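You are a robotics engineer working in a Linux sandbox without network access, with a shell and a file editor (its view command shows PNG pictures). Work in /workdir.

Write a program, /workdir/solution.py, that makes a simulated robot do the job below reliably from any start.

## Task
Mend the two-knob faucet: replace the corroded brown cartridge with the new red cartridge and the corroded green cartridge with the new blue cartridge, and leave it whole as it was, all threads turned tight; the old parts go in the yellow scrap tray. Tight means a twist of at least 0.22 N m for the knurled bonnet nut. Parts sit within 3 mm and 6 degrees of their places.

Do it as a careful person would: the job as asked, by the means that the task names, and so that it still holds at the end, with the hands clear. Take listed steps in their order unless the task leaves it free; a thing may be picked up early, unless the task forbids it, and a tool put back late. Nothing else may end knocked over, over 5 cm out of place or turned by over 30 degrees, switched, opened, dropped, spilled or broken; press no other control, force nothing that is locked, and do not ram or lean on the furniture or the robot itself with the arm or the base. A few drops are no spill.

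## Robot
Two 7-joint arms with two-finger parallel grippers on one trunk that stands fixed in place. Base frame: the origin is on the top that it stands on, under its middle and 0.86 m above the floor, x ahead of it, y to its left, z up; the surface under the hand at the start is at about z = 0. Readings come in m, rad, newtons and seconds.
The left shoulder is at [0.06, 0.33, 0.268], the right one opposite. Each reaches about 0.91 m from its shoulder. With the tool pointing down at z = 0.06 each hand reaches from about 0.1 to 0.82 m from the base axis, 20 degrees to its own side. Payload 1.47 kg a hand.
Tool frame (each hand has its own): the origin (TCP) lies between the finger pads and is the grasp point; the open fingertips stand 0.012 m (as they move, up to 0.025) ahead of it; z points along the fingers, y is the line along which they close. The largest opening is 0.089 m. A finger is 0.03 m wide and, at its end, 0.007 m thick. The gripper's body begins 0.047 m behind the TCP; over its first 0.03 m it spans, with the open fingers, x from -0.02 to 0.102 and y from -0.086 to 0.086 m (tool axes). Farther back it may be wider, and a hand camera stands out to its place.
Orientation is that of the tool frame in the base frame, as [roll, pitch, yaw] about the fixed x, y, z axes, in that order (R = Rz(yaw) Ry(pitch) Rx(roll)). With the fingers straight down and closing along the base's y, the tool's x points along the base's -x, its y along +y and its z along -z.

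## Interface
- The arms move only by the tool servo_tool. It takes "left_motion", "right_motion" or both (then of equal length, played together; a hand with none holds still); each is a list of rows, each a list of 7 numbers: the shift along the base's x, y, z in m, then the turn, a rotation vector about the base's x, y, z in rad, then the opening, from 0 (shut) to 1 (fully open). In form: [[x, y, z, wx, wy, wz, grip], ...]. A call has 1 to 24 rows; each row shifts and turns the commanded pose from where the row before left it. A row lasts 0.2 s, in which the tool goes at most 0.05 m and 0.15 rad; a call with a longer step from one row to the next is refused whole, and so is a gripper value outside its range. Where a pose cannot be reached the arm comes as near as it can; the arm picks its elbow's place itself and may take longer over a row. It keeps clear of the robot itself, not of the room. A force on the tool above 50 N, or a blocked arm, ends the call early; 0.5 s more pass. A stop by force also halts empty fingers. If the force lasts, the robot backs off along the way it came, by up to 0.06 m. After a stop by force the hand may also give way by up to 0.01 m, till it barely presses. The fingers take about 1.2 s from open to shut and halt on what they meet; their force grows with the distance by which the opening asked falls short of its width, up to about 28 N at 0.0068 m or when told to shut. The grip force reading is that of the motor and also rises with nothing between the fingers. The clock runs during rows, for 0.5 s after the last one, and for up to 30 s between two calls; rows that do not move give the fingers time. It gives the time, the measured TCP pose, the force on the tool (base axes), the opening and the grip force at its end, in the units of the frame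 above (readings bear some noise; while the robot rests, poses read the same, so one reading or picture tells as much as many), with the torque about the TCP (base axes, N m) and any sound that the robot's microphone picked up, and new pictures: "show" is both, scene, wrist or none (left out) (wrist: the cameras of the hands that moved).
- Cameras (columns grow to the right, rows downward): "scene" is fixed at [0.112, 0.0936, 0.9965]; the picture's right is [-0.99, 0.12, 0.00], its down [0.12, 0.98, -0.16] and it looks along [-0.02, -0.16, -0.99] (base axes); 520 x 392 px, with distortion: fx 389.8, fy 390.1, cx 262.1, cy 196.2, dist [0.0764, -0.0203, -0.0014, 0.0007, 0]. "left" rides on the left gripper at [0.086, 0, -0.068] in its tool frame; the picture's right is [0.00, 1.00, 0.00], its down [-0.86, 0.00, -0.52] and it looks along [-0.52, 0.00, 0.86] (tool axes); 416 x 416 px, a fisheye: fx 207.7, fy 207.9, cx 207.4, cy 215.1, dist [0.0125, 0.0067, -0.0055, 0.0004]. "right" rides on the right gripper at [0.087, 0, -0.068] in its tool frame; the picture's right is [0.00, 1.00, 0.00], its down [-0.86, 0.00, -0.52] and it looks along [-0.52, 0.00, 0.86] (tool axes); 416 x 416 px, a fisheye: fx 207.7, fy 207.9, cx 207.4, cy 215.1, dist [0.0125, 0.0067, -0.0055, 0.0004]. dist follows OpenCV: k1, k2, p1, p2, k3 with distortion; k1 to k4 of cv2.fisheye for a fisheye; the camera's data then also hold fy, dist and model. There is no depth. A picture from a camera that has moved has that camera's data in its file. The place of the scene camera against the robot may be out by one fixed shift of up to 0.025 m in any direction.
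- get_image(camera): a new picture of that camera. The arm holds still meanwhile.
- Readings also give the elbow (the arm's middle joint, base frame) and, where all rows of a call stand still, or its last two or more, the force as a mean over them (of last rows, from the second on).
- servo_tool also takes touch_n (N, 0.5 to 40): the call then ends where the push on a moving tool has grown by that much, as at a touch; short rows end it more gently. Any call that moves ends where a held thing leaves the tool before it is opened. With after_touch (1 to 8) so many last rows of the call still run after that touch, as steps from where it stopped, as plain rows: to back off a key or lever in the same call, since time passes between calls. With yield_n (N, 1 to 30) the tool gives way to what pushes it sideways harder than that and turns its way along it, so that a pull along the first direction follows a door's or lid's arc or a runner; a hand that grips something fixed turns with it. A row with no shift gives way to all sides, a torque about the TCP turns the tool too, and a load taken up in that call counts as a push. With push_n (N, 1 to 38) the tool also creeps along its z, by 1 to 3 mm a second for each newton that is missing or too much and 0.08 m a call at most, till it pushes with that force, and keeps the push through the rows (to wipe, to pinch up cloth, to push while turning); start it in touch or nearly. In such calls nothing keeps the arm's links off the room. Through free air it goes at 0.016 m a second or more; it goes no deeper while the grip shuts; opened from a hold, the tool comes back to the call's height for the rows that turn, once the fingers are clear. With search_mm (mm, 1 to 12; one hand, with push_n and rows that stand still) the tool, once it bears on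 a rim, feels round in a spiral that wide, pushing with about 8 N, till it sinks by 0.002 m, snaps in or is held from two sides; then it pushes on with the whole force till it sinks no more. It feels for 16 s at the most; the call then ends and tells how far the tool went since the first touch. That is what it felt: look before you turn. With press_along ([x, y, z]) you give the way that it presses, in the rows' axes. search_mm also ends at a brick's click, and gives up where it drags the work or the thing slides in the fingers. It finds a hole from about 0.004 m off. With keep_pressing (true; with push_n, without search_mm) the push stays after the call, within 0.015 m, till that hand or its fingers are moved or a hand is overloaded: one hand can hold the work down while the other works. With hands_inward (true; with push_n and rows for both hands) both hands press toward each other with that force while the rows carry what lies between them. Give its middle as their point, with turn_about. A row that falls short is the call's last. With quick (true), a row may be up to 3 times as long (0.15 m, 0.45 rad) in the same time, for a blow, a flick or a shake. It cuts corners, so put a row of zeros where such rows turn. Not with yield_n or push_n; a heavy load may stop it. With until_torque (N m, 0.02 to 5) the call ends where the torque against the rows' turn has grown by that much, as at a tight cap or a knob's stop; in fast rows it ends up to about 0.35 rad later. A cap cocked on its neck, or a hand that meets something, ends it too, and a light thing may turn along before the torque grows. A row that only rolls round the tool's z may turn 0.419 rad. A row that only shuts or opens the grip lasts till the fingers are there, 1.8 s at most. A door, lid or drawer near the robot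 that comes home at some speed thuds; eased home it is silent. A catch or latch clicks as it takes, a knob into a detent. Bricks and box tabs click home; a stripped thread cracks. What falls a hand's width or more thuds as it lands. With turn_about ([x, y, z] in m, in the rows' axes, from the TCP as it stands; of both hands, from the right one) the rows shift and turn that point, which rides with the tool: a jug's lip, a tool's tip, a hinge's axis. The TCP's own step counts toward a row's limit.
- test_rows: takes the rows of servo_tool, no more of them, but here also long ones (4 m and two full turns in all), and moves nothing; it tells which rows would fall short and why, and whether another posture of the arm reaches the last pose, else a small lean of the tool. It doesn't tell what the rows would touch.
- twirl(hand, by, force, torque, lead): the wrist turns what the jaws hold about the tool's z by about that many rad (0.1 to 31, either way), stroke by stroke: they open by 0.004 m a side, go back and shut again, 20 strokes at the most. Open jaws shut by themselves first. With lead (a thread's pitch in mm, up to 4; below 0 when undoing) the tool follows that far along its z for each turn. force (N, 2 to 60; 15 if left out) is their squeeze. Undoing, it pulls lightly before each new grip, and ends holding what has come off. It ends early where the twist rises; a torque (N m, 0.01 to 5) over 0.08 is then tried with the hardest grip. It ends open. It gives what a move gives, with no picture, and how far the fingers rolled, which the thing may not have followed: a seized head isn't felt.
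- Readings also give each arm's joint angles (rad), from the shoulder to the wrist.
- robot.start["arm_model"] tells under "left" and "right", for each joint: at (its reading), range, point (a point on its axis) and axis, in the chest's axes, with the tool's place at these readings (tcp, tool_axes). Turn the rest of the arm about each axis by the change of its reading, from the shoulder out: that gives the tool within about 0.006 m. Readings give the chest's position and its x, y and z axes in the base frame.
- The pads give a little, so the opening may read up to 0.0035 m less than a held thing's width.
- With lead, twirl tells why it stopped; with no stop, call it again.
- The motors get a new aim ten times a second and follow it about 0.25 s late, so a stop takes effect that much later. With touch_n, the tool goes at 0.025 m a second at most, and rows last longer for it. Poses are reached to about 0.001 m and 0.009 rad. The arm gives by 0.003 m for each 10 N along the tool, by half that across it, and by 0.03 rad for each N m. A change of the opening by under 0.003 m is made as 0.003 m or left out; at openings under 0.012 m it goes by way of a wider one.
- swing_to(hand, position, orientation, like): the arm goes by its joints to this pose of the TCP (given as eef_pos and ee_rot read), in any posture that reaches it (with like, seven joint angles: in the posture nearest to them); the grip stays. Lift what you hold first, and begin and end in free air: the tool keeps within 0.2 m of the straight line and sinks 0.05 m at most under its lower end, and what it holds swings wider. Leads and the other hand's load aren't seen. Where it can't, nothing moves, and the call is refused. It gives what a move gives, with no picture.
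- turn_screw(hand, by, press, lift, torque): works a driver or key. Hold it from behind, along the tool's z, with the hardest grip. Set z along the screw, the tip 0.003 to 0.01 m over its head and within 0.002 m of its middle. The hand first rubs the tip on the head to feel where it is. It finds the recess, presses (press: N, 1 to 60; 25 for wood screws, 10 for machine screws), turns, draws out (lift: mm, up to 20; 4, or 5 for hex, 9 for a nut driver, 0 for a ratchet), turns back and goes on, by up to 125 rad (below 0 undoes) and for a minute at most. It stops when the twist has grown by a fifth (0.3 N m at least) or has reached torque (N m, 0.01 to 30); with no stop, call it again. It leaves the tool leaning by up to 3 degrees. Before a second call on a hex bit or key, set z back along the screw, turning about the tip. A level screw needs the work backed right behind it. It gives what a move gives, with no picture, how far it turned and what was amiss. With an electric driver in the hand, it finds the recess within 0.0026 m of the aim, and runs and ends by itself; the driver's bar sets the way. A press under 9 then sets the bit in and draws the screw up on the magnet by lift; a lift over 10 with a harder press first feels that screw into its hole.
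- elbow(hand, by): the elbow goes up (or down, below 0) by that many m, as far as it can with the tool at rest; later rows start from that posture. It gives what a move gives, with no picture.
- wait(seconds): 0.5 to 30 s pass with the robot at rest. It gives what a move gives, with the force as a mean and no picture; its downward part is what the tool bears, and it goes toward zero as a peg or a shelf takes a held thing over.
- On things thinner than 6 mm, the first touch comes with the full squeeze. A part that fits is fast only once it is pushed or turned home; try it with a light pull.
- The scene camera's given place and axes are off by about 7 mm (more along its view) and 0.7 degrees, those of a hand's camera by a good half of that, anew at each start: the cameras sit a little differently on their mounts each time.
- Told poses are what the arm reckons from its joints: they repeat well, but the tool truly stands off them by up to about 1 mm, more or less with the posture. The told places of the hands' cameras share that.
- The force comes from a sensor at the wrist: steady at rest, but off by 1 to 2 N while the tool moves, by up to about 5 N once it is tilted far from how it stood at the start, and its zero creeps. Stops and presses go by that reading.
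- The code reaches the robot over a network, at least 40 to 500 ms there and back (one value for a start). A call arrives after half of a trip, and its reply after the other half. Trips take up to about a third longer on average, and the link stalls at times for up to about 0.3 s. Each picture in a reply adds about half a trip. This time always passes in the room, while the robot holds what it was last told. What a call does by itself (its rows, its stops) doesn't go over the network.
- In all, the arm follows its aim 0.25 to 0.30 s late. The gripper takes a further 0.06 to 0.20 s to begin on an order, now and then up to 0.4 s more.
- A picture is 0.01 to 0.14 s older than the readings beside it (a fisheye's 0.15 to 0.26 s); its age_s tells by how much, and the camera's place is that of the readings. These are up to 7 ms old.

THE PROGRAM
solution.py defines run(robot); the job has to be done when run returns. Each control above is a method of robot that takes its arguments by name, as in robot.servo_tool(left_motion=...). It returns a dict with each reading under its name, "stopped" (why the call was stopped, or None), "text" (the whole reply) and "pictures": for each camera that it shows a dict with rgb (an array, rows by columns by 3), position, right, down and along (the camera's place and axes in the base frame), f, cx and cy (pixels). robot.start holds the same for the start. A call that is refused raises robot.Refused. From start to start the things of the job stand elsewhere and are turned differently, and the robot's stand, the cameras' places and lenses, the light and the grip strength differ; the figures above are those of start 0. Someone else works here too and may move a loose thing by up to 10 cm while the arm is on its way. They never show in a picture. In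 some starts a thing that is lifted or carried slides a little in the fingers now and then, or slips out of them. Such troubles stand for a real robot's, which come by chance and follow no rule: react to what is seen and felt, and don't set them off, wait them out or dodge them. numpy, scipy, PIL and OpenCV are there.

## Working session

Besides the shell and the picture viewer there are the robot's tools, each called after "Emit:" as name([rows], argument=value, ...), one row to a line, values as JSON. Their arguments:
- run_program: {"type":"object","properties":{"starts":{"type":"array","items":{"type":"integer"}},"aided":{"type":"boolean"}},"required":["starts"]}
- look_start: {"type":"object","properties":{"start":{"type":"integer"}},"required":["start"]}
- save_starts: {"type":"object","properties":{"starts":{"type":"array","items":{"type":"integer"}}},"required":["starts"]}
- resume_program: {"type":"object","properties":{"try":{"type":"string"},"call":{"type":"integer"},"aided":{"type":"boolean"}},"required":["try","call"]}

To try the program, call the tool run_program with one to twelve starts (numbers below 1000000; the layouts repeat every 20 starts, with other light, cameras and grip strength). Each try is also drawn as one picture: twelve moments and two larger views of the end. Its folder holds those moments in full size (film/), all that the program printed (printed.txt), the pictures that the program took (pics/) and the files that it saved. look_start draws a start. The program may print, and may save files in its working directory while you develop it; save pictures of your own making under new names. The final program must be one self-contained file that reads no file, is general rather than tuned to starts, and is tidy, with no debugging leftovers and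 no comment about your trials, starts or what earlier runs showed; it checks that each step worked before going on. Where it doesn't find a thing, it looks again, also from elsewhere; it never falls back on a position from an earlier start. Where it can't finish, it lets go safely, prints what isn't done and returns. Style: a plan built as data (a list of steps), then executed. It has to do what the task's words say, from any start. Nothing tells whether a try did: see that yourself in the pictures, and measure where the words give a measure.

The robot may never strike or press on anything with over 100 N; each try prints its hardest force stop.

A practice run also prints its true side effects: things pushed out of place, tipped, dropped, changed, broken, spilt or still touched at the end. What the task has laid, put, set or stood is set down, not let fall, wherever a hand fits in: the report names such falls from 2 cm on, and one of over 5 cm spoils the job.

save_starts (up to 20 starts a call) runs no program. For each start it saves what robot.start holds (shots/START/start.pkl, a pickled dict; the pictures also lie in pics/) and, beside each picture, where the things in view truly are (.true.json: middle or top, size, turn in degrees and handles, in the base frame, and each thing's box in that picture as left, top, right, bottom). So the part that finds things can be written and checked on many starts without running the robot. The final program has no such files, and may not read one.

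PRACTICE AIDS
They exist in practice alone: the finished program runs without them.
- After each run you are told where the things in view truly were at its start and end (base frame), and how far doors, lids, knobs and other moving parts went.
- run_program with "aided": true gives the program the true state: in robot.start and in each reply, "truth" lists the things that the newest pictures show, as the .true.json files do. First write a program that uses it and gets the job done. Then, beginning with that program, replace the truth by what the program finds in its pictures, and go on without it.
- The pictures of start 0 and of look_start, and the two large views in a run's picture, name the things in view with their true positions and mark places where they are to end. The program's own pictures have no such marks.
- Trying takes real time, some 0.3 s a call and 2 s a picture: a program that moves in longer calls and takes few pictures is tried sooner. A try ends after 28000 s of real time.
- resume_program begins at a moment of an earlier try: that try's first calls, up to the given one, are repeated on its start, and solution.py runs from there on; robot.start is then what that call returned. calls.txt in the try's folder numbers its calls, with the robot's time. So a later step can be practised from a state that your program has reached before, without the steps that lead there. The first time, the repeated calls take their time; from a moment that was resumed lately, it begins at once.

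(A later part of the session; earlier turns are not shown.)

Emit:
run_program(starts=[150,151,152,153,154,155,156,157,158,159])

```text
start 150: the program ran to its end; ended at 1384 s after 1060 calls; force stops 0; side effects: none; picture: runs/066_start150/film.png
truly, at the start (base frame, m): new red cartridge middle [0.185, 0.026, 0.03], turned -158.0 degrees; new blue cartridge middle [0.297, 0.001, 0.042], turned -91.0 degrees; chrome spout cover middle [0.301, 0.12, 0.096], turned -90.0 degrees; red faucet knob middle [0.335, 0.171, 0.106], turned -90.0 degrees; blue faucet knob middle [0.335, 0.069, 0.106], turned -90.0 degrees; scrap top [0.345, 0.328, 0.016], turned -90.0 degrees; brush washer key middle [0.46, -0.02, 0.038], slid to -0.0 (shut 0.0, open 0.003); rechargeable battery middle [0.536, 0.104, 0.058], turned 0.0 degrees; brush washer middle [0.513, -0.04, 0.073], turned -90.0 degrees; shaker cradle middle [0.505, 0.148, 0.049], turned to -0.0 degrees (shut 0.0, open 8.0); toothbrush dock plug middle [0.726, -0.14, 0.192], turned -90.0 degrees; yellow scrap tray middle [0.345, 0.328, 0.023], turned -90.0 degrees; faucet body middle [0.335, 0.12, 0.045], turned -90.0 degrees; shaker start key middle [0.46, 0.165, 0.035], slid to -0.0 (shut 0.0, open 0.003); polish shaker middle [0.498, 0.14, 0.03], turned -90.0 degrees; water flosser plug middle [0.726, -0.2, 0.192], turned -90.0 degrees
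truly, at the end (base frame, m): chrome spout cover middle [0.302, 0.12, 0.096], turned -91.0 degrees; red faucet knob middle [0.337, 0.171, 0.106], turned -91.0 degrees; blue faucet knob middle [0.335, 0.069, 0.106], turned -90.0 degrees; corroded brown cartridge middle [0.365, 0.3, 0.046], turned -63.0 degrees; corroded green cartridge middle [0.365, 0.355, 0.046], turned -120.0 degrees; scrap top [0.346, 0.327, 0.016], turned -90.0 degrees; gel nail swatch middle [0.272, 0.58, 0.004], turned 0.0 degrees; gel nail swatch middle [0.272, 0.52, 0.004], turned 0.0 degrees; gel nail swatch middle [0.272, 0.46, 0.004], turned 0.0 degrees; filling jug middle [0.307, 0.779, 0.063], turned 100.0 degrees; nail lamp timer key middle [0.498, 0.538, 0.086], slid to -0.0 (shut 0.0, open 0.003); beaker middle [0.26, -0.37, 0.043], turned 0.0 degrees; flosser wand middle [0.471, -0.39, 0.126], turned -90.0 degrees; nail lamp middle [0.483, 0.51, 0.042], turned -90.0 degrees; wax warmer dial middle [0.458, 0.74, 0.034], turned to 0.0 degrees (shut 0.0, open 200.0); wax warmer lid middle [0.55, 0.74, 0.12], turned to -0.0 degrees (shut 0.0, open 105.0)
truly, parts that move: brush washer key slides from 0 (shut) to 3 (open) mm: -0 at the start, -0 to -0 on the way, -0 at the end; shaker cradle turns from 0 (shut) to 8 (open) degrees: -0 at the start, -0 to -0 on the way, -0 at the end; shaker start key slides from 0 (shut) to 3 (open) mm: -0 at the start, -0 to -0 on the way, -0 at the end; charger switch turns from 0 (shut) to 50 (open) degrees: -0 at the start, -0 to -0 on the way, -0 at the end; nail lamp timer key slides from 0 (shut) to 3 (open) mm: -0 at the start, -0 to -0 on the way, -0 at the end; flosser switch turns from 0 (shut) to 50 (open) degrees: -0 at the start, -0 to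 -0 on the way, -0 at the end; wax warmer dial turns from 0 (shut) to 200 (open) degrees: 0 at the start, 0 to 0 on the way, 0 at the end; wax warmer lid turns from 0 (shut) to 105 (open) degrees: -0 at the start, -0 to -0 on the way, -0 at the end
The faucet is mended.

start 151: the program ran to its end; ended at 1421 s after 1112 calls; force stops 0; side effects: none; picture: runs/066_start151/film.png
truly, at the start (base frame, m): new red cartridge middle [0.223, -0.162, 0.042], turned 10.0 degrees; new blue cartridge middle [0.297, -0.147, 0.042], turned -152.0 degrees; chrome spout cover middle [0.301, -0.03, 0.096], turned -90.0 degrees; red faucet knob middle [0.335, 0.021, 0.106], turned -90.0 degrees; blue faucet knob middle [0.335, -0.081, 0.106], turned -90.0 degrees; scrap top [0.345, 0.178, 0.016], turned -90.0 degrees; charger switch middle [0.515, 0.19, 0.027], turned to -0.0 degrees (shut 0.0, open 50.0); shaker start key middle [0.46, 0.015, 0.035], slid to -0.0 (shut 0.0, open 0.003); shaker cradle middle [0.505, -0.002, 0.049], turned to -0.0 degrees (shut 0.0, open 8.0); yellow scrap tray middle [0.345, 0.178, 0.023], turned -90.0 degrees; battery charger middle [0.543, 0.15, 0.024], turned -90.0 degrees; brush washer plug middle [0.726, 0.11, 0.192], turned -90.0 degrees; battery charger plug middle [0.726, 0.17, 0.192], turned -90.0 degrees; rechargeable battery middle [0.536, -0.046, 0.058], turned 0.0 degrees; polish shaker middle [0.498, -0.01, 0.03], turned -90.0 degrees; faucet body middle [0.335, -0.03, 0.045], turned -90.0 degrees
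truly, at the end (base frame, m): chrome spout cover middle [0.303, -0.029, 0.096], turned -90.0 degrees; red faucet knob middle [0.336, 0.022, 0.106], turned -91.0 degrees; blue faucet knob middle [0.337, -0.08, 0.106], turned -91.0 degrees; corroded brown cartridge middle [0.364, 0.149, 0.046], turned -59.0 degrees; corroded green cartridge middle [0.367, 0.206, 0.046], turned -90.0 degrees; scrap top [0.346, 0.178, 0.016], turned -90.0 degrees; filling jug middle [0.307, 0.629, 0.063], turned 100.0 degrees; beaker middle [0.26, -0.52, 0.043], turned 0.0 degrees; flosser wand middle [0.471, -0.54, 0.126], turned -90.0 degrees; gel nail swatch middle [0.272, 0.43, 0.004], turned 0.0 degrees; wax warmer dial middle [0.458, 0.59, 0.034], turned to 0.0 degrees (shut 0.0, open 200.0); wax warmer lid middle [0.55, 0.59, 0.12], turned to -0.0 degrees (shut 0.0, open 105.0); gel nail swatch middle [0.272, 0.37, 0.004], turned 0.0 degrees; flosser switch middle [0.492, -0.485, 0.038], turned to -0.0 degrees (shut 0.0, open 50.0); wax pot middle [0.55, 0.574, 0.089], turned -90.0 degrees; nail lamp timer key middle [0.498, 0.388, 0.086], slid to -0.0 (shut 0.0, open 0.003)
truly, parts that move: charger switch turns from 0 (shut) to 50 (open) degrees: -0 at the start, -0 to -0 on the way, -0 at the end; shaker start key slides from 0 (shut) to 3 (open) mm: -0 at the start, -0 to -0 on the way, -0 at the end; shaker cradle turns from 0 (shut) to 8 (open) degrees: -0 at the start, -0 to -0 on the way, -0 at the end; brush washer key slides from 0 (shut) to 3 (open) mm: -0 at the start, -0 to -0 on the way, -0 at the end; flosser switch turns from 0 (shut) to 50 (open) degrees: -0 at the start, -0 to -0 on the way, -0 at the end; nail lamp timer key slides from 0 (shut) to 3 (open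) mm: -0 at the start, -0 to -0 on the way, -0 at the end; wax warmer lid turns from 0 (shut) to 105 (open) degrees: -0 at the start, -0 to -0 on the way, -0 at the end; wax warmer dial turns from 0 (shut) to 200 (open) degrees: 0 at the start, 0 to 0 on the way, 0 at the end
The faucet is mended.

start 152: the program ran to its end; ended at 1509 s after 1145 calls; force stops 0; side effects: none; picture: runs/066_start152/film.png
truly, at the start (base frame, m): new red cartridge middle [0.152, -0.081, 0.01], turned 89.0 degrees; new blue cartridge middle [0.268, -0.113, 0.042], turned 142.0 degrees; chrome spout cover middle [0.301, 0.02, 0.096], turned -90.0 degrees; red faucet knob middle [0.335, 0.071, 0.106], turned -90.0 degrees; blue faucet knob middle [0.335, -0.031, 0.106], turned -90.0 degrees; scrap top [0.345, 0.228, 0.016], turned -90.0 degrees; yellow scrap tray middle [0.345, 0.228, 0.023], turned -90.0 degrees; charger switch middle [0.515, 0.24, 0.027], turned to -0.0 degrees (shut 0.0, open 50.0); nail lamp timer key middle [0.498, 0.438, 0.086], slid to -0.0 (shut 0.0, open 0.003); brush washer key middle [0.46, -0.12, 0.038], slid to -0.0 (shut 0.0, open 0.003); faucet body middle [0.335, 0.02, 0.045], turned -90.0 degrees; shaker start key middle [0.46, 0.065, 0.035], slid to -0.0 (shut 0.0, open 0.003); battery charger plug middle [0.726, 0.22, 0.192], turned -90.0 degrees; battery charger middle [0.543, 0.2, 0.024], turned -90.0 degrees; nail lamp middle [0.483, 0.41, 0.042], turned -90.0 degrees; shaker cradle middle [0.505, 0.048, 0.049], turned to -0.0 degrees (shut 0.0, open 8.0)
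truly, at the end (base frame, m): chrome spout cover middle [0.304, 0.021, 0.096], turned -90.0 degrees; red faucet knob middle [0.337, 0.072, 0.106], turned -89.0 degrees; blue faucet knob middle [0.338, -0.03, 0.106], turned -91.0 degrees; corroded brown cartridge middle [0.366, 0.202, 0.046], turned -60.0 degrees; corroded green cartridge middle [0.328, 0.255, 0.046], turned -21.0 degrees; scrap top [0.347, 0.229, 0.016], turned -90.0 degrees; filling jug middle [0.307, 0.679, 0.063], turned 100.0 degrees; beaker middle [0.26, -0.47, 0.043], turned 0.0 degrees; gel nail swatch middle [0.272, 0.48, 0.004], turned 0.0 degrees; flosser wand middle [0.471, -0.49, 0.126], turned -90.0 degrees; gel nail swatch middle [0.272, 0.42, 0.004], turned 0.0 degrees; wax warmer dial middle [0.458, 0.64, 0.034], turned to 0.0 degrees (shut 0.0, open 200.0); gel nail swatch middle [0.272, 0.36, 0.004], turned 0.0 degrees; flosser switch middle [0.492, -0.435, 0.038], turned to -0.0 degrees (shut 0.0, open 50.0); wax warmer middle [0.547, 0.64, 0.057], turned -90.0 degrees; nail lamp middle [0.483, 0.41, 0.042], turned -90.0 degrees
truly, parts that move: charger switch turns from 0 (shut) to 50 (open) degrees: -0 at the start, -0 to -0 on the way, -0 at the end; nail lamp timer key slides from 0 (shut) to 3 (open) mm: -0 at the start, -0 to -0 on the way, -0 at the end; brush washer key slides from 0 (shut) to 3 (open) mm: -0 at the start, -0 to -0 on the way, -0 at the end; shaker start key slides from 0 (shut) to 3 (open) mm: -0 at the start, -0 to -0 on the way, -0 at the end; shaker cradle turns from 0 (shut) to 8 (open) degrees: -0 at the start, -0 to -0 on the way, -0 at the end; flosser switch turns from 0 (shut) to 50 (open) degrees: -0 at the start, -0 to -0 on the way, -0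 at the end; wax warmer dial turns from 0 (shut) to 200 (open) degrees: 0 at the start, 0 to 0 on the way, 0 at the end; wax warmer lid turns from 0 (shut) to 105 (open) degrees: -0 at the start, -0 to -0 on the way, -0 at the end
The faucet is mended.

start 153: the program ran to its end; ended at 1619 s after 1126 calls; force stops 0; side effects: none; picture: runs/066_start153/film.png
truly, at the start (base frame, m): new red cartridge middle [0.306, -0.247, 0.042], turned -84.0 degrees; new blue cartridge middle [0.199, -0.141, 0.042], turned 99.0 degrees; chrome spout cover middle [0.301, -0.03, 0.096], turned -90.0 degrees; red faucet knob middle [0.335, 0.021, 0.106], turned -90.0 degrees; blue faucet knob middle [0.335, -0.081, 0.106], turned -90.0 degrees; scrap top [0.345, 0.178, 0.016], turned -90.0 degrees; yellow scrap tray middle [0.345, 0.178, 0.023], turned -90.0 degrees; brush washer key middle [0.46, -0.17, 0.038], slid to -0.0 (shut 0.0, open 0.003); faucet body middle [0.335, -0.03, 0.045], turned -90.0 degrees; shaker start key middle [0.46, 0.015, 0.035], slid to -0.0 (shut 0.0, open 0.003); shaker cradle middle [0.505, -0.002, 0.049], turned to -0.0 degrees (shut 0.0, open 8.0); charger switch middle [0.515, 0.19, 0.027], turned to -0.0 degrees (shut 0.0, open 50.0); brush washer middle [0.513, -0.19, 0.073], turned -90.0 degrees; faucet repair board middle [0.295, -0.03, 0.02], turned -90.0 degrees; battery charger middle [0.543, 0.15, 0.024], turned -90.0 degrees; rechargeable battery middle [0.536, -0.046, 0.058], turned 0.0 degrees
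truly, at the end (base frame, m): chrome spout cover middle [0.303, -0.029, 0.096], turned -91.0 degrees; red faucet knob middle [0.337, 0.021, 0.106], turned -90.0 degrees; blue faucet knob middle [0.336, -0.081, 0.106], turned -89.0 degrees; corroded brown cartridge middle [0.366, 0.152, 0.046], turned -59.0 degrees; corroded green cartridge middle [0.368, 0.206, 0.046], turned -91.0 degrees; scrap top [0.346, 0.178, 0.016], turned -90.0 degrees; filling jug middle [0.307, 0.629, 0.063], turned 100.0 degrees; beaker middle [0.26, -0.52, 0.043], turned 0.0 degrees; flosser wand middle [0.471, -0.54, 0.126], turned -90.0 degrees; gel nail swatch middle [0.272, 0.43, 0.004], turned 0.0 degrees; wax warmer dial middle [0.458, 0.59, 0.034], turned to 0.0 degrees (shut 0.0, open 200.0); wax warmer lid middle [0.55, 0.59, 0.12], turned to -0.0 degrees (shut 0.0, open 105.0); gel nail swatch middle [0.272, 0.37, 0.004], turned 0.0 degrees; flosser switch middle [0.492, -0.485, 0.038], turned to -0.0 degrees (shut 0.0, open 50.0); wax pot middle [0.55, 0.574, 0.089], turned -90.0 degrees; nail lamp timer key middle [0.498, 0.388, 0.086], slid to -0.0 (shut 0.0, open 0.003)
truly, parts that move: brush washer key slides from 0 (shut) to 3 (open) mm: -0 at the start, -0 to -0 on the way, -0 at the end; shaker start key slides from 0 (shut) to 3 (open) mm: -0 at the start, -0 to -0 on the way, -0 at the end; shaker cradle turns from 0 (shut) to 8 (open) degrees: -0 at the start, -0 to -0 on the way, -0 at the end; charger switch turns from 0 (shut) to 50 (open) degrees: -0 at the start, -0 to -0 on the way, -0 at the end; nail lamp timer key slides from 0 (shut) to 3 (open) mm: -0 at the start, -0 to -0 on the way, -0 at the end; flosser switch turns from 0 (shut) to 50 (open) degrees: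 -0 at the start, -0 to -0 on the way, -0 at the end; wax warmer lid turns from 0 (shut) to 105 (open) degrees: -0 at the start, -0 to -0 on the way, -0 at the end; wax warmer dial turns from 0 (shut) to 200 (open) degrees: 0 at the start, 0 to 0 on the way, 0 at the end
fit_cover cover: the cover is not held from above
The faucet is mended.

start 154: the program ran to its end; ended at 1401 s after 1028 calls; force stops 0; side effects: none; picture: runs/066_start154/film.png
truly, at the start (base frame, m): new red cartridge middle [0.341, -0.051, 0.042], turned 24.0 degrees; new blue cartridge middle [0.279, -0.176, 0.042], turned -36.0 degrees; chrome spout cover middle [0.251, -0.03, 0.096], turned -90.0 degrees; red faucet knob middle [0.285, 0.021, 0.106], turned -90.0 degrees; blue faucet knob middle [0.285, -0.081, 0.106], turned -90.0 degrees; scrap top [0.172, -0.018, 0.016], turned 9.0 degrees; brush washer plug middle [0.676, 0.11, 0.192], turned -90.0 degrees; battery charger plug middle [0.676, 0.17, 0.192], turned -90.0 degrees; charger switch middle [0.465, 0.19, 0.027], turned to -0.0 degrees (shut 0.0, open 50.0); shaker cradle middle [0.455, -0.002, 0.049], turned to -0.0 degrees (shut 0.0, open 8.0); brush washer key middle [0.41, -0.17, 0.038], slid to -0.0 (shut 0.0, open 0.003); battery charger middle [0.493, 0.15, 0.024], turned -90.0 degrees; shaker start key middle [0.41, 0.015, 0.035], slid to -0.0 (shut 0.0, open 0.003); brush washer middle [0.463, -0.19, 0.073], turned -90.0 degrees; rechargeable battery middle [0.486, -0.046, 0.058], turned 0.0 degrees; battery charger cord middle [0.632, 0.163, 0.059]
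truly, at the end (base frame, m): chrome spout cover middle [0.253, -0.033, 0.096], turned -90.0 degrees; red faucet knob middle [0.286, 0.019, 0.106], turned -90.0 degrees; blue faucet knob middle [0.286, -0.083, 0.106], turned -91.0 degrees; corroded brown cartridge middle [0.196, 0.005, 0.046], turned -92.0 degrees; corroded green cartridge middle [0.203, -0.035, 0.046], turned 1.0 degrees; scrap top [0.173, -0.019, 0.016], turned 9.0 degrees; filling jug middle [0.257, 0.629, 0.063], turned 100.0 degrees; beaker middle [0.21, -0.52, 0.043], turned 0.0 degrees; flosser wand middle [0.421, -0.54, 0.126], turned -90.0 degrees; wax warmer lid middle [0.5, 0.59, 0.12], turned to -0.0 degrees (shut 0.0, open 105.0); wax warmer dial middle [0.408, 0.59, 0.034], turned to 0.0 degrees (shut 0.0, open 200.0); wax pot middle [0.5, 0.574, 0.089], turned -90.0 degrees; gel nail swatch middle [0.222, 0.43, 0.004], turned 0.0 degrees; flosser switch middle [0.442, -0.485, 0.038], turned to -0.0 degrees (shut 0.0, open 50.0); nail lamp timer key middle [0.448, 0.388, 0.086], slid to -0.0 (shut 0.0, open 0.003); wax warmer middle [0.497, 0.59, 0.057], turned -90.0 degrees
truly, parts that move: charger switch turns from 0 (shut) to 50 (open) degrees: -0 at the start, -0 to -0 on the way, -0 at the end; shaker cradle turns from 0 (shut) to 8 (open) degrees: -0 at the start, -0 to -0 on the way, -0 at the end; brush washer key slides from 0 (shut) to 3 (open) mm: -0 at the start, -0 to -0 on the way, -0 at the end; shaker start key slides from 0 (shut) to 3 (open) mm: -0 at the start, -0 to -0 on the way, -0 at the end; flosser switch turns from 0 (shut) to 50 (open) degrees: -0 at the start, -0 to -0 on the way, -0 at the end; nail lamp timer key slides from 0 (shut) to 3 (open) mm: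 -0 at the start, -0 to -0 on the way, -0 at the end; wax warmer lid turns from 0 (shut) to 105 (open) degrees: -0 at the start, -0 to -0 on the way, -0 at the end; wax warmer dial turns from 0 (shut) to 200 (open) degrees: 0 at the start, 0 to 0 on the way, 0 at the end
The faucet is mended.

start 155: the program ran to its end; ended at 1485 s after 1139 calls; force stops 1, the hardest at 50 N; side effects: none; picture: runs/066_start155/film.png
truly, at the start (base frame, m): new red cartridge middle [0.265, -0.215, 0.042], turned 146.0 degrees; new blue cartridge middle [0.227, -0.163, 0.042], turned 18.0 degrees; chrome spout cover middle [0.301, -0.03, 0.096], turned -90.0 degrees; red faucet knob middle [0.335, 0.021, 0.106], turned -90.0 degrees; blue faucet knob middle [0.335, -0.081, 0.106], turned -90.0 degrees; scrap top [0.345, 0.178, 0.016], turned -90.0 degrees; brush washer key middle [0.46, -0.17, 0.038], slid to -0.0 (shut 0.0, open 0.003); brush washer middle [0.513, -0.19, 0.073], turned -90.0 degrees; rechargeable battery middle [0.536, -0.046, 0.058], turned 0.0 degrees; faucet body middle [0.335, -0.03, 0.045], turned -90.0 degrees; shaker cradle middle [0.505, -0.002, 0.049], turned to -0.0 degrees (shut 0.0, open 8.0); toothbrush dock plug middle [0.726, -0.29, 0.192], turned -90.0 degrees; shaker start key middle [0.46, 0.015, 0.035], slid to -0.0 (shut 0.0, open 0.003); faucet repair board middle [0.295, -0.03, 0.02], turned -90.0 degrees; polish shaker middle [0.498, -0.01, 0.03], turned -90.0 degrees; water flosser plug middle [0.726, -0.35, 0.192], turned -90.0 degrees
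truly, at the end (base frame, m): chrome spout cover middle [0.303, -0.03, 0.096], turned -91.0 degrees; red faucet knob middle [0.337, 0.02, 0.106], turned -91.0 degrees; blue faucet knob middle [0.336, -0.081, 0.107], turned -90.0 degrees; corroded brown cartridge middle [0.366, 0.15, 0.046], turned -60.0 degrees; corroded green cartridge middle [0.327, 0.203, 0.046], turned -61.0 degrees; scrap top [0.347, 0.177, 0.016], turned -90.0 degrees; filling jug middle [0.307, 0.629, 0.063], turned 100.0 degrees; beaker middle [0.26, -0.52, 0.043], turned 0.0 degrees; flosser wand middle [0.471, -0.54, 0.126], turned -90.0 degrees; gel nail swatch middle [0.272, 0.43, 0.004], turned 0.0 degrees; wax warmer dial middle [0.458, 0.59, 0.034], turned to 0.0 degrees (shut 0.0, open 200.0); wax warmer lid middle [0.55, 0.59, 0.12], turned to -0.0 degrees (shut 0.0, open 105.0); gel nail swatch middle [0.272, 0.37, 0.004], turned 0.0 degrees; flosser switch middle [0.492, -0.485, 0.038], turned to -0.0 degrees (shut 0.0, open 50.0); wax pot middle [0.55, 0.574, 0.089], turned -90.0 degrees; nail lamp timer key middle [0.498, 0.388, 0.086], slid to -0.0 (shut 0.0, open 0.003)
truly, parts that move: brush washer key slides from 0 (shut) to 3 (open) mm: -0 at the start, -0 to -0 on the way, -0 at the end; shaker cradle turns from 0 (shut) to 8 (open) degrees: -0 at the start, -0 to -0 on the way, -0 at the end; shaker start key slides from 0 (shut) to 3 (open) mm: -0 at the start, -0 to -0 on the way, -0 at the end; flosser switch turns from 0 (shut) to 50 (open) degrees: -0 at the start, -0 to -0 on the way, -0 at the end; nail lamp timer key slides from 0 (shut) to 3 (open) mm: -0 at the start, -0 to -0 on the way, -0 at the end; charger switch turns from 0 (shut) to 50 (open) degrees: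 -0 at the start, -0 to -0 on the way, -0 at the end; wax warmer lid turns from 0 (shut) to 105 (open) degrees: -0 at the start, -0 to -0 on the way, -0 at the end; wax warmer dial turns from 0 (shut) to 200 (open) degrees: 0 at the start, 0 to 0 on the way, 0 at the end
The faucet is mended.

start 156: the program ran to its end; ended at 1495 s after 1173 calls; force stops 0; side effects: none; picture: runs/066_start156/film.png
truly, at the start (base frame, m): new red cartridge middle [0.098, -0.141, 0.01], turned -91.0 degrees; new blue cartridge middle [0.247, -0.102, 0.042], turned -78.0 degrees; chrome spout cover middle [0.251, 0.07, 0.096], turned -90.0 degrees; red faucet knob middle [0.285, 0.121, 0.106], turned -90.0 degrees; blue faucet knob middle [0.285, 0.019, 0.106], turned -90.0 degrees; scrap top [0.295, 0.278, 0.016], turned -90.0 degrees; charger switch middle [0.465, 0.29, 0.027], turned to -0.0 degrees (shut 0.0, open 50.0); nail lamp timer key middle [0.448, 0.488, 0.086], slid to -0.0 (shut 0.0, open 0.003); battery charger plug middle [0.676, 0.27, 0.192], turned -90.0 degrees; brush washer key middle [0.41, -0.07, 0.038], slid to -0.0 (shut 0.0, open 0.003); brush washer plug middle [0.676, 0.21, 0.192], turned -90.0 degrees; battery charger middle [0.493, 0.25, 0.024], turned -90.0 degrees; nail lamp middle [0.433, 0.46, 0.042], turned -90.0 degrees; brush washer middle [0.463, -0.09, 0.073], turned -90.0 degrees; yellow scrap tray middle [0.295, 0.278, 0.023], turned -90.0 degrees; battery charger cord middle [0.632, 0.263, 0.059]
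truly, at the end (base frame, m): chrome spout cover middle [0.251, 0.071, 0.096], turned -91.0 degrees; red faucet knob middle [0.286, 0.121, 0.106], turned -91.0 degrees; blue faucet knob middle [0.285, 0.019, 0.106], turned -92.0 degrees; corroded brown cartridge middle [0.314, 0.25, 0.046], turned -89.0 degrees; corroded green cartridge middle [0.315, 0.305, 0.046], turned -120.0 degrees; scrap top [0.295, 0.278, 0.016], turned -90.0 degrees; filling jug middle [0.257, 0.729, 0.063], turned 100.0 degrees; nail lamp timer key middle [0.448, 0.488, 0.086], slid to -0.0 (shut 0.0, open 0.003); gel nail swatch middle [0.222, 0.53, 0.004], turned 0.0 degrees; flosser wand middle [0.421, -0.44, 0.126], turned -90.0 degrees; beaker middle [0.21, -0.42, 0.043], turned 0.0 degrees; gel nail swatch middle [0.222, 0.47, 0.004], turned 0.0 degrees; wax warmer dial middle [0.408, 0.69, 0.034], turned to 0.0 degrees (shut 0.0, open 200.0); gel nail swatch middle [0.222, 0.41, 0.004], turned 0.0 degrees; nail lamp middle [0.433, 0.46, 0.042], turned -90.0 degrees; flosser switch middle [0.442, -0.385, 0.038], turned to -0.0 degrees (shut 0.0, open 50.0)
truly, parts that move: charger switch turns from 0 (shut) to 50 (open) degrees: -0 at the start, -0 to -0 on the way, -0 at the end; nail lamp timer key slides from 0 (shut) to 3 (open) mm: -0 at the start, -0 to -0 on the way, -0 at the end; brush washer key slides from 0 (shut) to 3 (open) mm: -0 at the start, -0 to -0 on the way, -0 at the end; shaker start key slides from 0 (shut) to 3 (open) mm: -0 at the start, -0 to -0 on the way, -0 at the end; flosser switch turns from 0 (shut) to 50 (open) degrees: -0 at the start, -0 to -0 on the way, -0 at the end; shaker cradle turns from 0 (shut) to 8 (open) degrees: -0 at the start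, -0 to -0 on the way, -0 at the end; wax warmer lid turns from 0 (shut) to 105 (open) degrees: -0 at the start, -0 to -0 on the way, -0 at the end; wax warmer dial turns from 0 (shut) to 200 (open) degrees: 0 at the start, 0 to 0 on the way, 0 at the end
The faucet is mended.

start 157: the program ran to its end; ended at 1382 s after 1085 calls; force stops 0; side effects: none; picture: runs/066_start157/film.png
truly, at the start (base frame, m): new red cartridge middle [0.134, -0.009, 0.03], turned 24.0 degrees; new blue cartridge middle [0.307, -0.136, 0.042], turned -127.0 degrees; chrome spout cover middle [0.251, 0.07, 0.096], turned -90.0 degrees; red faucet knob middle [0.285, 0.121, 0.106], turned -90.0 degrees; blue faucet knob middle [0.285, 0.019, 0.106], turned -90.0 degrees; scrap top [0.295, 0.278, 0.016], turned -90.0 degrees; nail lamp timer key middle [0.448, 0.488, 0.086], slid to -0.0 (shut 0.0, open 0.003); battery charger plug middle [0.676, 0.27, 0.192], turned -90.0 degrees; nail lamp middle [0.433, 0.46, 0.042], turned -90.0 degrees; brush washer plug middle [0.676, 0.21, 0.192], turned -90.0 degrees; yellow scrap tray middle [0.295, 0.278, 0.023], turned -90.0 degrees; battery charger middle [0.493, 0.25, 0.024], turned -90.0 degrees; brush washer key middle [0.41, -0.07, 0.038], slid to -0.0 (shut 0.0, open 0.003); brush washer middle [0.463, -0.09, 0.073], turned -90.0 degrees; rechargeable battery middle [0.486, 0.054, 0.058], turned 0.0 degrees; battery charger cord middle [0.632, 0.263, 0.059]
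truly, at the end (base frame, m): chrome spout cover middle [0.253, 0.069, 0.096], turned -91.0 degrees; red faucet knob middle [0.287, 0.121, 0.106], turned -88.0 degrees; blue faucet knob middle [0.286, 0.019, 0.106], turned -91.0 degrees; corroded brown cartridge middle [0.316, 0.252, 0.046], turned -90.0 degrees; corroded green cartridge middle [0.315, 0.305, 0.046], turned -60.0 degrees; scrap top [0.296, 0.278, 0.016], turned -90.0 degrees; filling jug middle [0.257, 0.729, 0.063], turned 100.0 degrees; flosser wand middle [0.421, -0.44, 0.126], turned -90.0 degrees; gel nail swatch middle [0.222, 0.53, 0.004], turned 0.0 degrees; beaker middle [0.21, -0.42, 0.043], turned 0.0 degrees; gel nail swatch middle [0.222, 0.47, 0.004], turned 0.0 degrees; wax warmer dial middle [0.408, 0.69, 0.034], turned to 0.0 degrees (shut 0.0, open 200.0); gel nail swatch middle [0.222, 0.41, 0.004], turned 0.0 degrees; nail lamp middle [0.433, 0.46, 0.042], turned -90.0 degrees; flosser switch middle [0.442, -0.385, 0.038], turned to -0.0 degrees (shut 0.0, open 50.0); wax warmer middle [0.497, 0.69, 0.057], turned -90.0 degrees
truly, parts that move: nail lamp timer key slides from 0 (shut) to 3 (open) mm: -0 at the start, -0 to -0 on the way, -0 at the end; brush washer key slides from 0 (shut) to 3 (open) mm: -0 at the start, -0 to -0 on the way, -0 at the end; shaker start key slides from 0 (shut) to 3 (open) mm: -0 at the start, -0 to -0 on the way, -0 at the end; flosser switch turns from 0 (shut) to 50 (open) degrees: -0 at the start, -0 to -0 on the way, -0 at the end; shaker cradle turns from 0 (shut) to 8 (open) degrees: -0 at the start, -0 to -0 on the way, -0 at the end; charger switch turns from 0 (shut) to 50 (open) degrees: -0 at the start, -0 to -0 on the way, -0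 at the end; wax warmer lid turns from 0 (shut) to 105 (open) degrees: -0 at the start, -0 to -0 on the way, -0 at the end; wax warmer dial turns from 0 (shut) to 200 (open) degrees: 0 at the start, 0 to 0 on the way, 0 at the end
The faucet is mended.

start 158: the program ran to its end; ended at 1358 s after 1054 calls; force stops 0; side effects: none; picture: runs/066_start158/film.png
truly, at the start (base frame, m): new red cartridge middle [0.132, -0.112, 0.03], turned 80.0 degrees; new blue cartridge middle [0.334, -0.144, 0.042], turned 7.0 degrees; chrome spout cover middle [0.251, -0.03, 0.096], turned -90.0 degrees; red faucet knob middle [0.285, 0.021, 0.106], turned -90.0 degrees; blue faucet knob middle [0.285, -0.081, 0.106], turned -90.0 degrees; scrap top [0.295, 0.178, 0.016], turned -90.0 degrees; brush washer key middle [0.41, -0.17, 0.038], slid to -0.0 (shut 0.0, open 0.003); brush washer plug middle [0.676, 0.11, 0.192], turned -90.0 degrees; brush washer middle [0.463, -0.19, 0.073], turned -90.0 degrees; battery charger plug middle [0.676, 0.17, 0.192], turned -90.0 degrees; faucet body middle [0.285, -0.03, 0.045], turned -90.0 degrees; shaker cradle middle [0.455, -0.002, 0.049], turned to -0.0 degrees (shut 0.0, open 8.0); shaker start key middle [0.41, 0.015, 0.035], slid to -0.0 (shut 0.0, open 0.003); charger switch middle [0.465, 0.19, 0.027], turned to -0.0 degrees (shut 0.0, open 50.0); rechargeable battery middle [0.486, -0.046, 0.058], turned 0.0 degrees; yellow scrap tray middle [0.295, 0.178, 0.023], turned -90.0 degrees
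truly, at the end (base frame, m): chrome spout cover middle [0.252, -0.03, 0.096], turned -90.0 degrees; red faucet knob middle [0.285, 0.022, 0.106], turned -88.0 degrees; blue faucet knob middle [0.286, -0.08, 0.106], turned -90.0 degrees; corroded brown cartridge middle [0.316, 0.151, 0.046], turned -90.0 degrees; corroded green cartridge middle [0.314, 0.206, 0.046], turned -82.0 degrees; scrap top [0.296, 0.178, 0.016], turned -90.0 degrees; filling jug middle [0.257, 0.629, 0.063], turned 100.0 degrees; beaker middle [0.21, -0.52, 0.043], turned 0.0 degrees; flosser wand middle [0.421, -0.54, 0.126], turned -90.0 degrees; wax warmer lid middle [0.5, 0.59, 0.12], turned to -0.0 degrees (shut 0.0, open 105.0); wax warmer dial middle [0.408, 0.59, 0.034], turned to 0.0 degrees (shut 0.0, open 200.0); wax pot middle [0.5, 0.574, 0.089], turned -90.0 degrees; gel nail swatch middle [0.222, 0.43, 0.004], turned 0.0 degrees; flosser switch middle [0.442, -0.485, 0.038], turned to -0.0 degrees (shut 0.0, open 50.0); nail lamp timer key middle [0.448, 0.388, 0.086], slid to -0.0 (shut 0.0, open 0.003); wax warmer middle [0.497, 0.59, 0.057], turned -90.0 degrees
truly, parts that move: brush washer key slides from 0 (shut) to 3 (open) mm: -0 at the start, -0 to -0 on the way, -0 at the end; shaker cradle turns from 0 (shut) to 8 (open) degrees: -0 at the start, -0 to -0 on the way, -0 at the end; shaker start key slides from 0 (shut) to 3 (open) mm: -0 at the start, -0 to -0 on the way, -0 at the end; charger switch turns from 0 (shut) to 50 (open) degrees: -0 at the start, -0 to -0 on the way, -0 at the end; flosser switch turns from 0 (shut) to 50 (open) degrees: -0 at the start, -0 to -0 on the way, -0 at the end; nail lamp timer key slides from 0 (shut) to 3 (open) mm: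 -0 at the start, -0 to -0 on the way, -0 at the end; wax warmer lid turns from 0 (shut) to 105 (open) degrees: -0 at the start, -0 to -0 on the way, -0 at the end; wax warmer dial turns from 0 (shut) to 200 (open) degrees: 0 at the start, 0 to 0 on the way, 0 at the end
The faucet is mended.

start 159: the program ran to its end; ended at 1500 s after 1181 calls; force stops 0; side effects: none; picture: runs/066_start159/film.png
truly, at the start (base frame, m): new red cartridge middle [0.232, -0.183, 0.042], turned 150.0 degrees; new blue cartridge middle [0.356, -0.031, 0.03], turned -156.0 degrees; chrome spout cover middle [0.251, 0.02, 0.096], turned -90.0 degrees; red faucet knob middle [0.285, 0.071, 0.106], turned -90.0 degrees; blue faucet knob middle [0.285, -0.031, 0.106], turned -90.0 degrees; scrap top [0.295, 0.228, 0.016], turned -90.0 degrees; brush washer key middle [0.41, -0.12, 0.038], slid to -0.0 (shut 0.0, open 0.003); brush washer middle [0.463, -0.14, 0.073], turned -90.0 degrees; toothbrush dock plug middle [0.676, -0.24, 0.192], turned -90.0 degrees; rechargeable battery middle [0.486, 0.004, 0.058], turned 0.0 degrees; water flosser plug middle [0.676, -0.3, 0.192], turned -90.0 degrees; shaker cradle middle [0.455, 0.048, 0.049], turned to -0.0 degrees (shut 0.0, open 8.0); toothbrush dock cord middle [0.647, -0.259, 0.06]; polish shaker middle [0.448, 0.04, 0.03], turned -90.0 degrees; toothbrush dock middle [0.54, -0.3, 0.021], turned -90.0 degrees; shaker start key middle [0.41, 0.065, 0.035], slid to -0.0 (shut 0.0, open 0.003)
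truly, at the end (base frame, m): chrome spout cover middle [0.254, 0.02, 0.096], turned -90.0 degrees; red faucet knob middle [0.287, 0.071, 0.106], turned -91.0 degrees; blue faucet knob middle [0.286, -0.031, 0.106], turned -91.0 degrees; corroded brown cartridge middle [0.317, 0.201, 0.046], turned -90.0 degrees; corroded green cartridge middle [0.315, 0.254, 0.046], turned -28.0 degrees; scrap top [0.297, 0.228, 0.016], turned -90.0 degrees; filling jug middle [0.257, 0.679, 0.063], turned 100.0 degrees; flosser wand middle [0.421, -0.49, 0.126], turned -90.0 degrees; beaker middle [0.21, -0.47, 0.043], turned 0.0 degrees; gel nail swatch middle [0.222, 0.48, 0.004], turned 0.0 degrees; wax warmer dial middle [0.408, 0.64, 0.034], turned to 0.0 degrees (shut 0.0, open 200.0); gel nail swatch middle [0.222, 0.42, 0.004], turned 0.0 degrees; flosser switch middle [0.442, -0.435, 0.038], turned to -0.0 degrees (shut 0.0, open 50.0); wax warmer middle [0.497, 0.64, 0.057], turned -90.0 degrees; gel nail swatch middle [0.222, 0.36, 0.004], turned 0.0 degrees; nail lamp middle [0.433, 0.41, 0.042], turned -90.0 degrees
truly, parts that move: brush washer key slides from 0 (shut) to 3 (open) mm: -0 at the start, -0 to -0 on the way, -0 at the end; shaker cradle turns from 0 (shut) to 8 (open) degrees: -0 at the start, -0 to -0 on the way, -0 at the end; shaker start key slides from 0 (shut) to 3 (open) mm: -0 at the start, -0 to -0 on the way, -0 at the end; charger switch turns from 0 (shut) to 50 (open) degrees: -0 at the start, -0 to -0 on the way, -0 at the end; flosser switch turns from 0 (shut) to 50 (open) degrees: -0 at the start, -0 to -0 on the way, -0 at the end; nail lamp timer key slides from 0 (shut) to 3 (open) mm: -0 at the start, -0 to -0 on the way, -0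 at the end; wax warmer lid turns from 0 (shut) to 105 (open) degrees: -0 at the start, -0 to -0 on the way, -0 at the end; wax warmer dial turns from 0 (shut) to 200 (open) degrees: 0 at the start, 0 to 0 on the way, 0 at the end
The faucet is mended.
```

```bash
cd /workdir; cmp solution.py /tmp/final_066.py && echo same; python3 - <<'E'
import cv2, numpy as np
ims=[]
for n in range(150,160):
    f=cv2.imread(f'runs/066_start{n}/film.png'); c=f[600:1000,54:586].copy()
    cv2.putText(c,str(n),(5,25),0,0.9,(0,0,255),2); ims.append(c)
ims+= [np.zeros_like(ims[0])]*2
cv2.imwrite('dev/ends_066.png',np.vstack([np.hstack(ims[i:i+3]) for i in range(0,12,3)]))
E
ls runs/066_start153/pics | grep png | sort -n | tail -32 | tr '\n' ' '; grep -n "open(\|pickle\|truth\|import " solution.py
```

```text
same
811_right.png 868_right.png 873_right.png 879_right.png 937_right.png 942_right.png 948_right.png 955_right.png 961_right.png 972_left.png 977_left.png 982_left.png 987_left.png 992_left.png 1009_left.png 1017_left.png 1022_left.png 1035_right.png 1055_right.png 1061_right.png 1066_right.png 1071_right.png 1076_right.png 1112_right.png 1118_right.png 1124_right.png 1163_right.png 1168_right.png 1178_left.png 1180_left.png 1185_left.png 1187_left.png 2:import heapq
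3:import math
4:from collections import namedtuple
5:from contextlib import suppress
7:import cv2
8:import numpy as np
9:from scipy.ndimage import gaussian_filter, map_coordinates
10:from scipy.optimize import least_squares, minimize
11:from scipy.spatial.transform import Rotation
```

View /workdir/dev/ends_066.png

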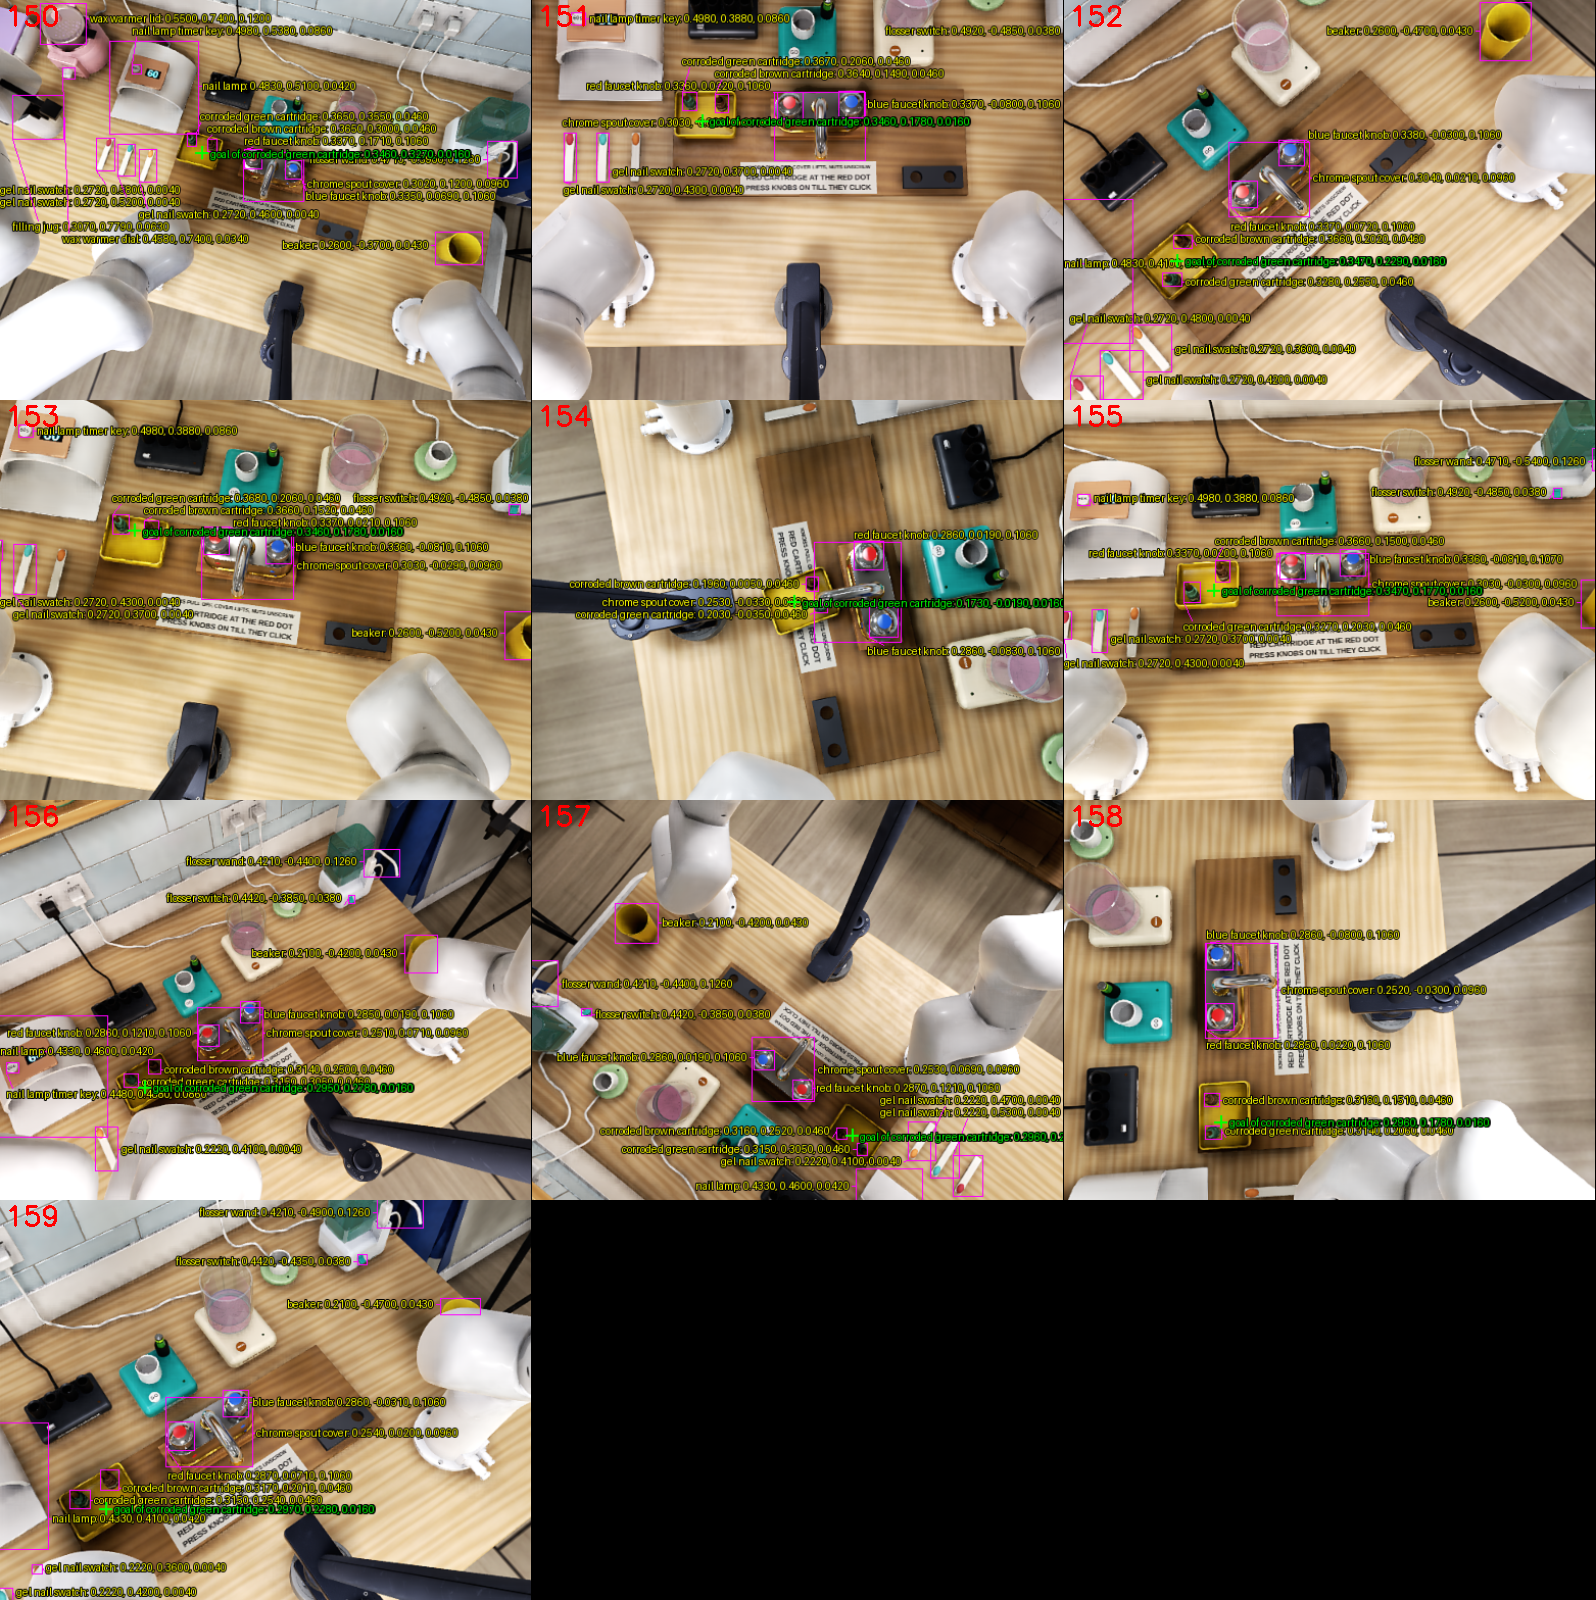

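```bash
cd /workdir; python3 - <<'E'
import cv2, numpy as np
ims=[]
for n in '948_right 955_right 961_right 972_left 982_left 1009_left 1022_left 1035_right'.split():
    c=cv2.imread(f'runs/066_start153/pics/{n}.png'); cv2.putText(c,n,(5,20),0,0.6,(0,255,255),2); ims.append(c)
cv2.imwrite('dev/cover_153.png',np.vstack([np.hstack(ims[:4]),np.hstack(ims[4:])]))
E
```

```text
(no output)
```

View /workdir/dev/cover_153.png

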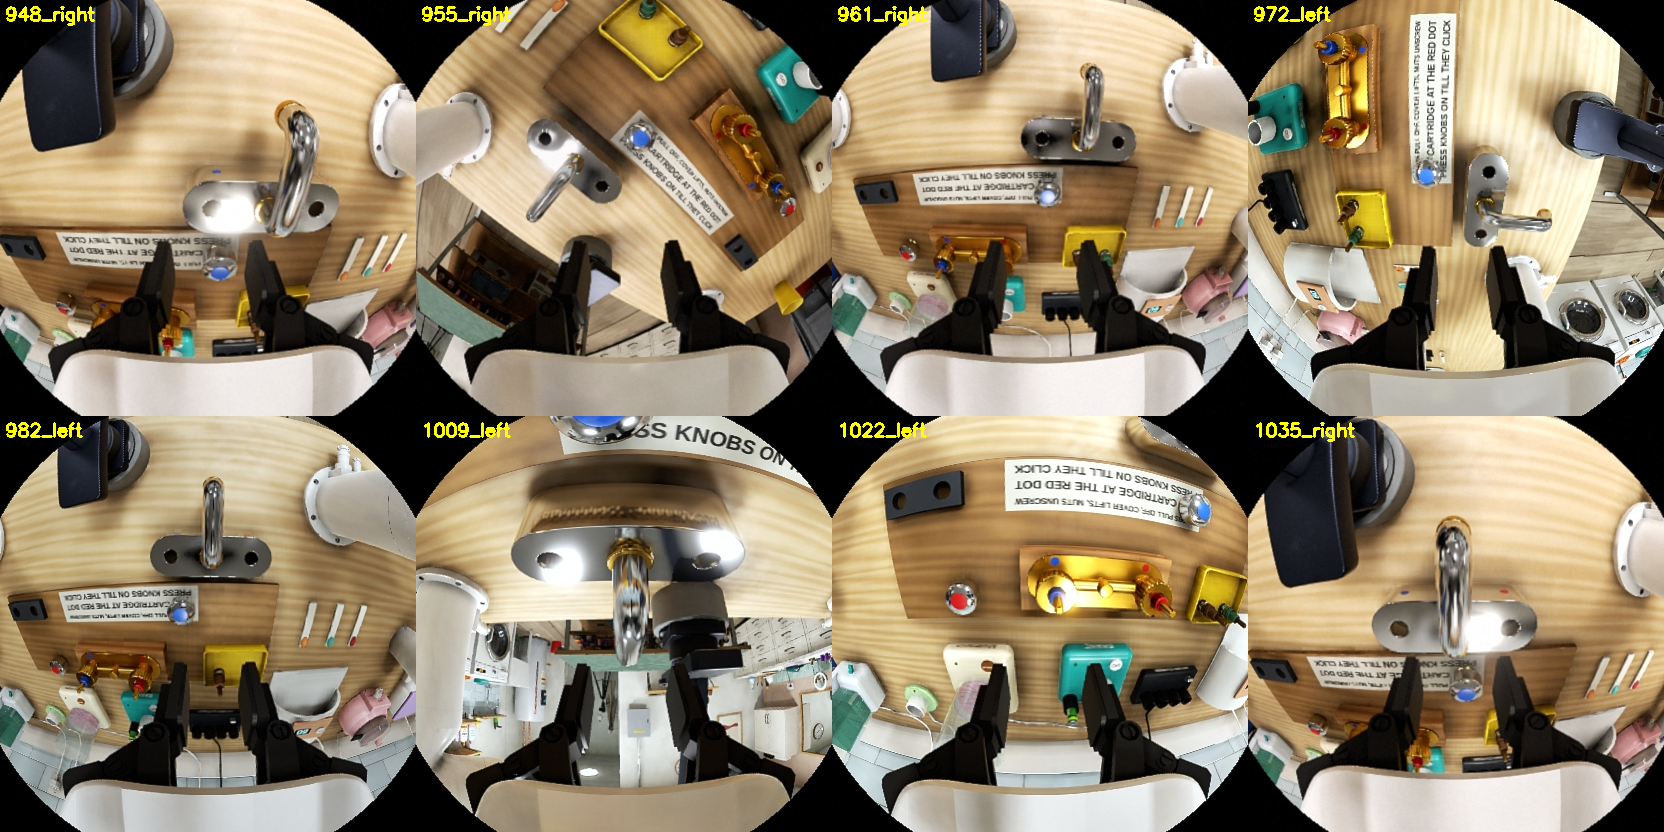

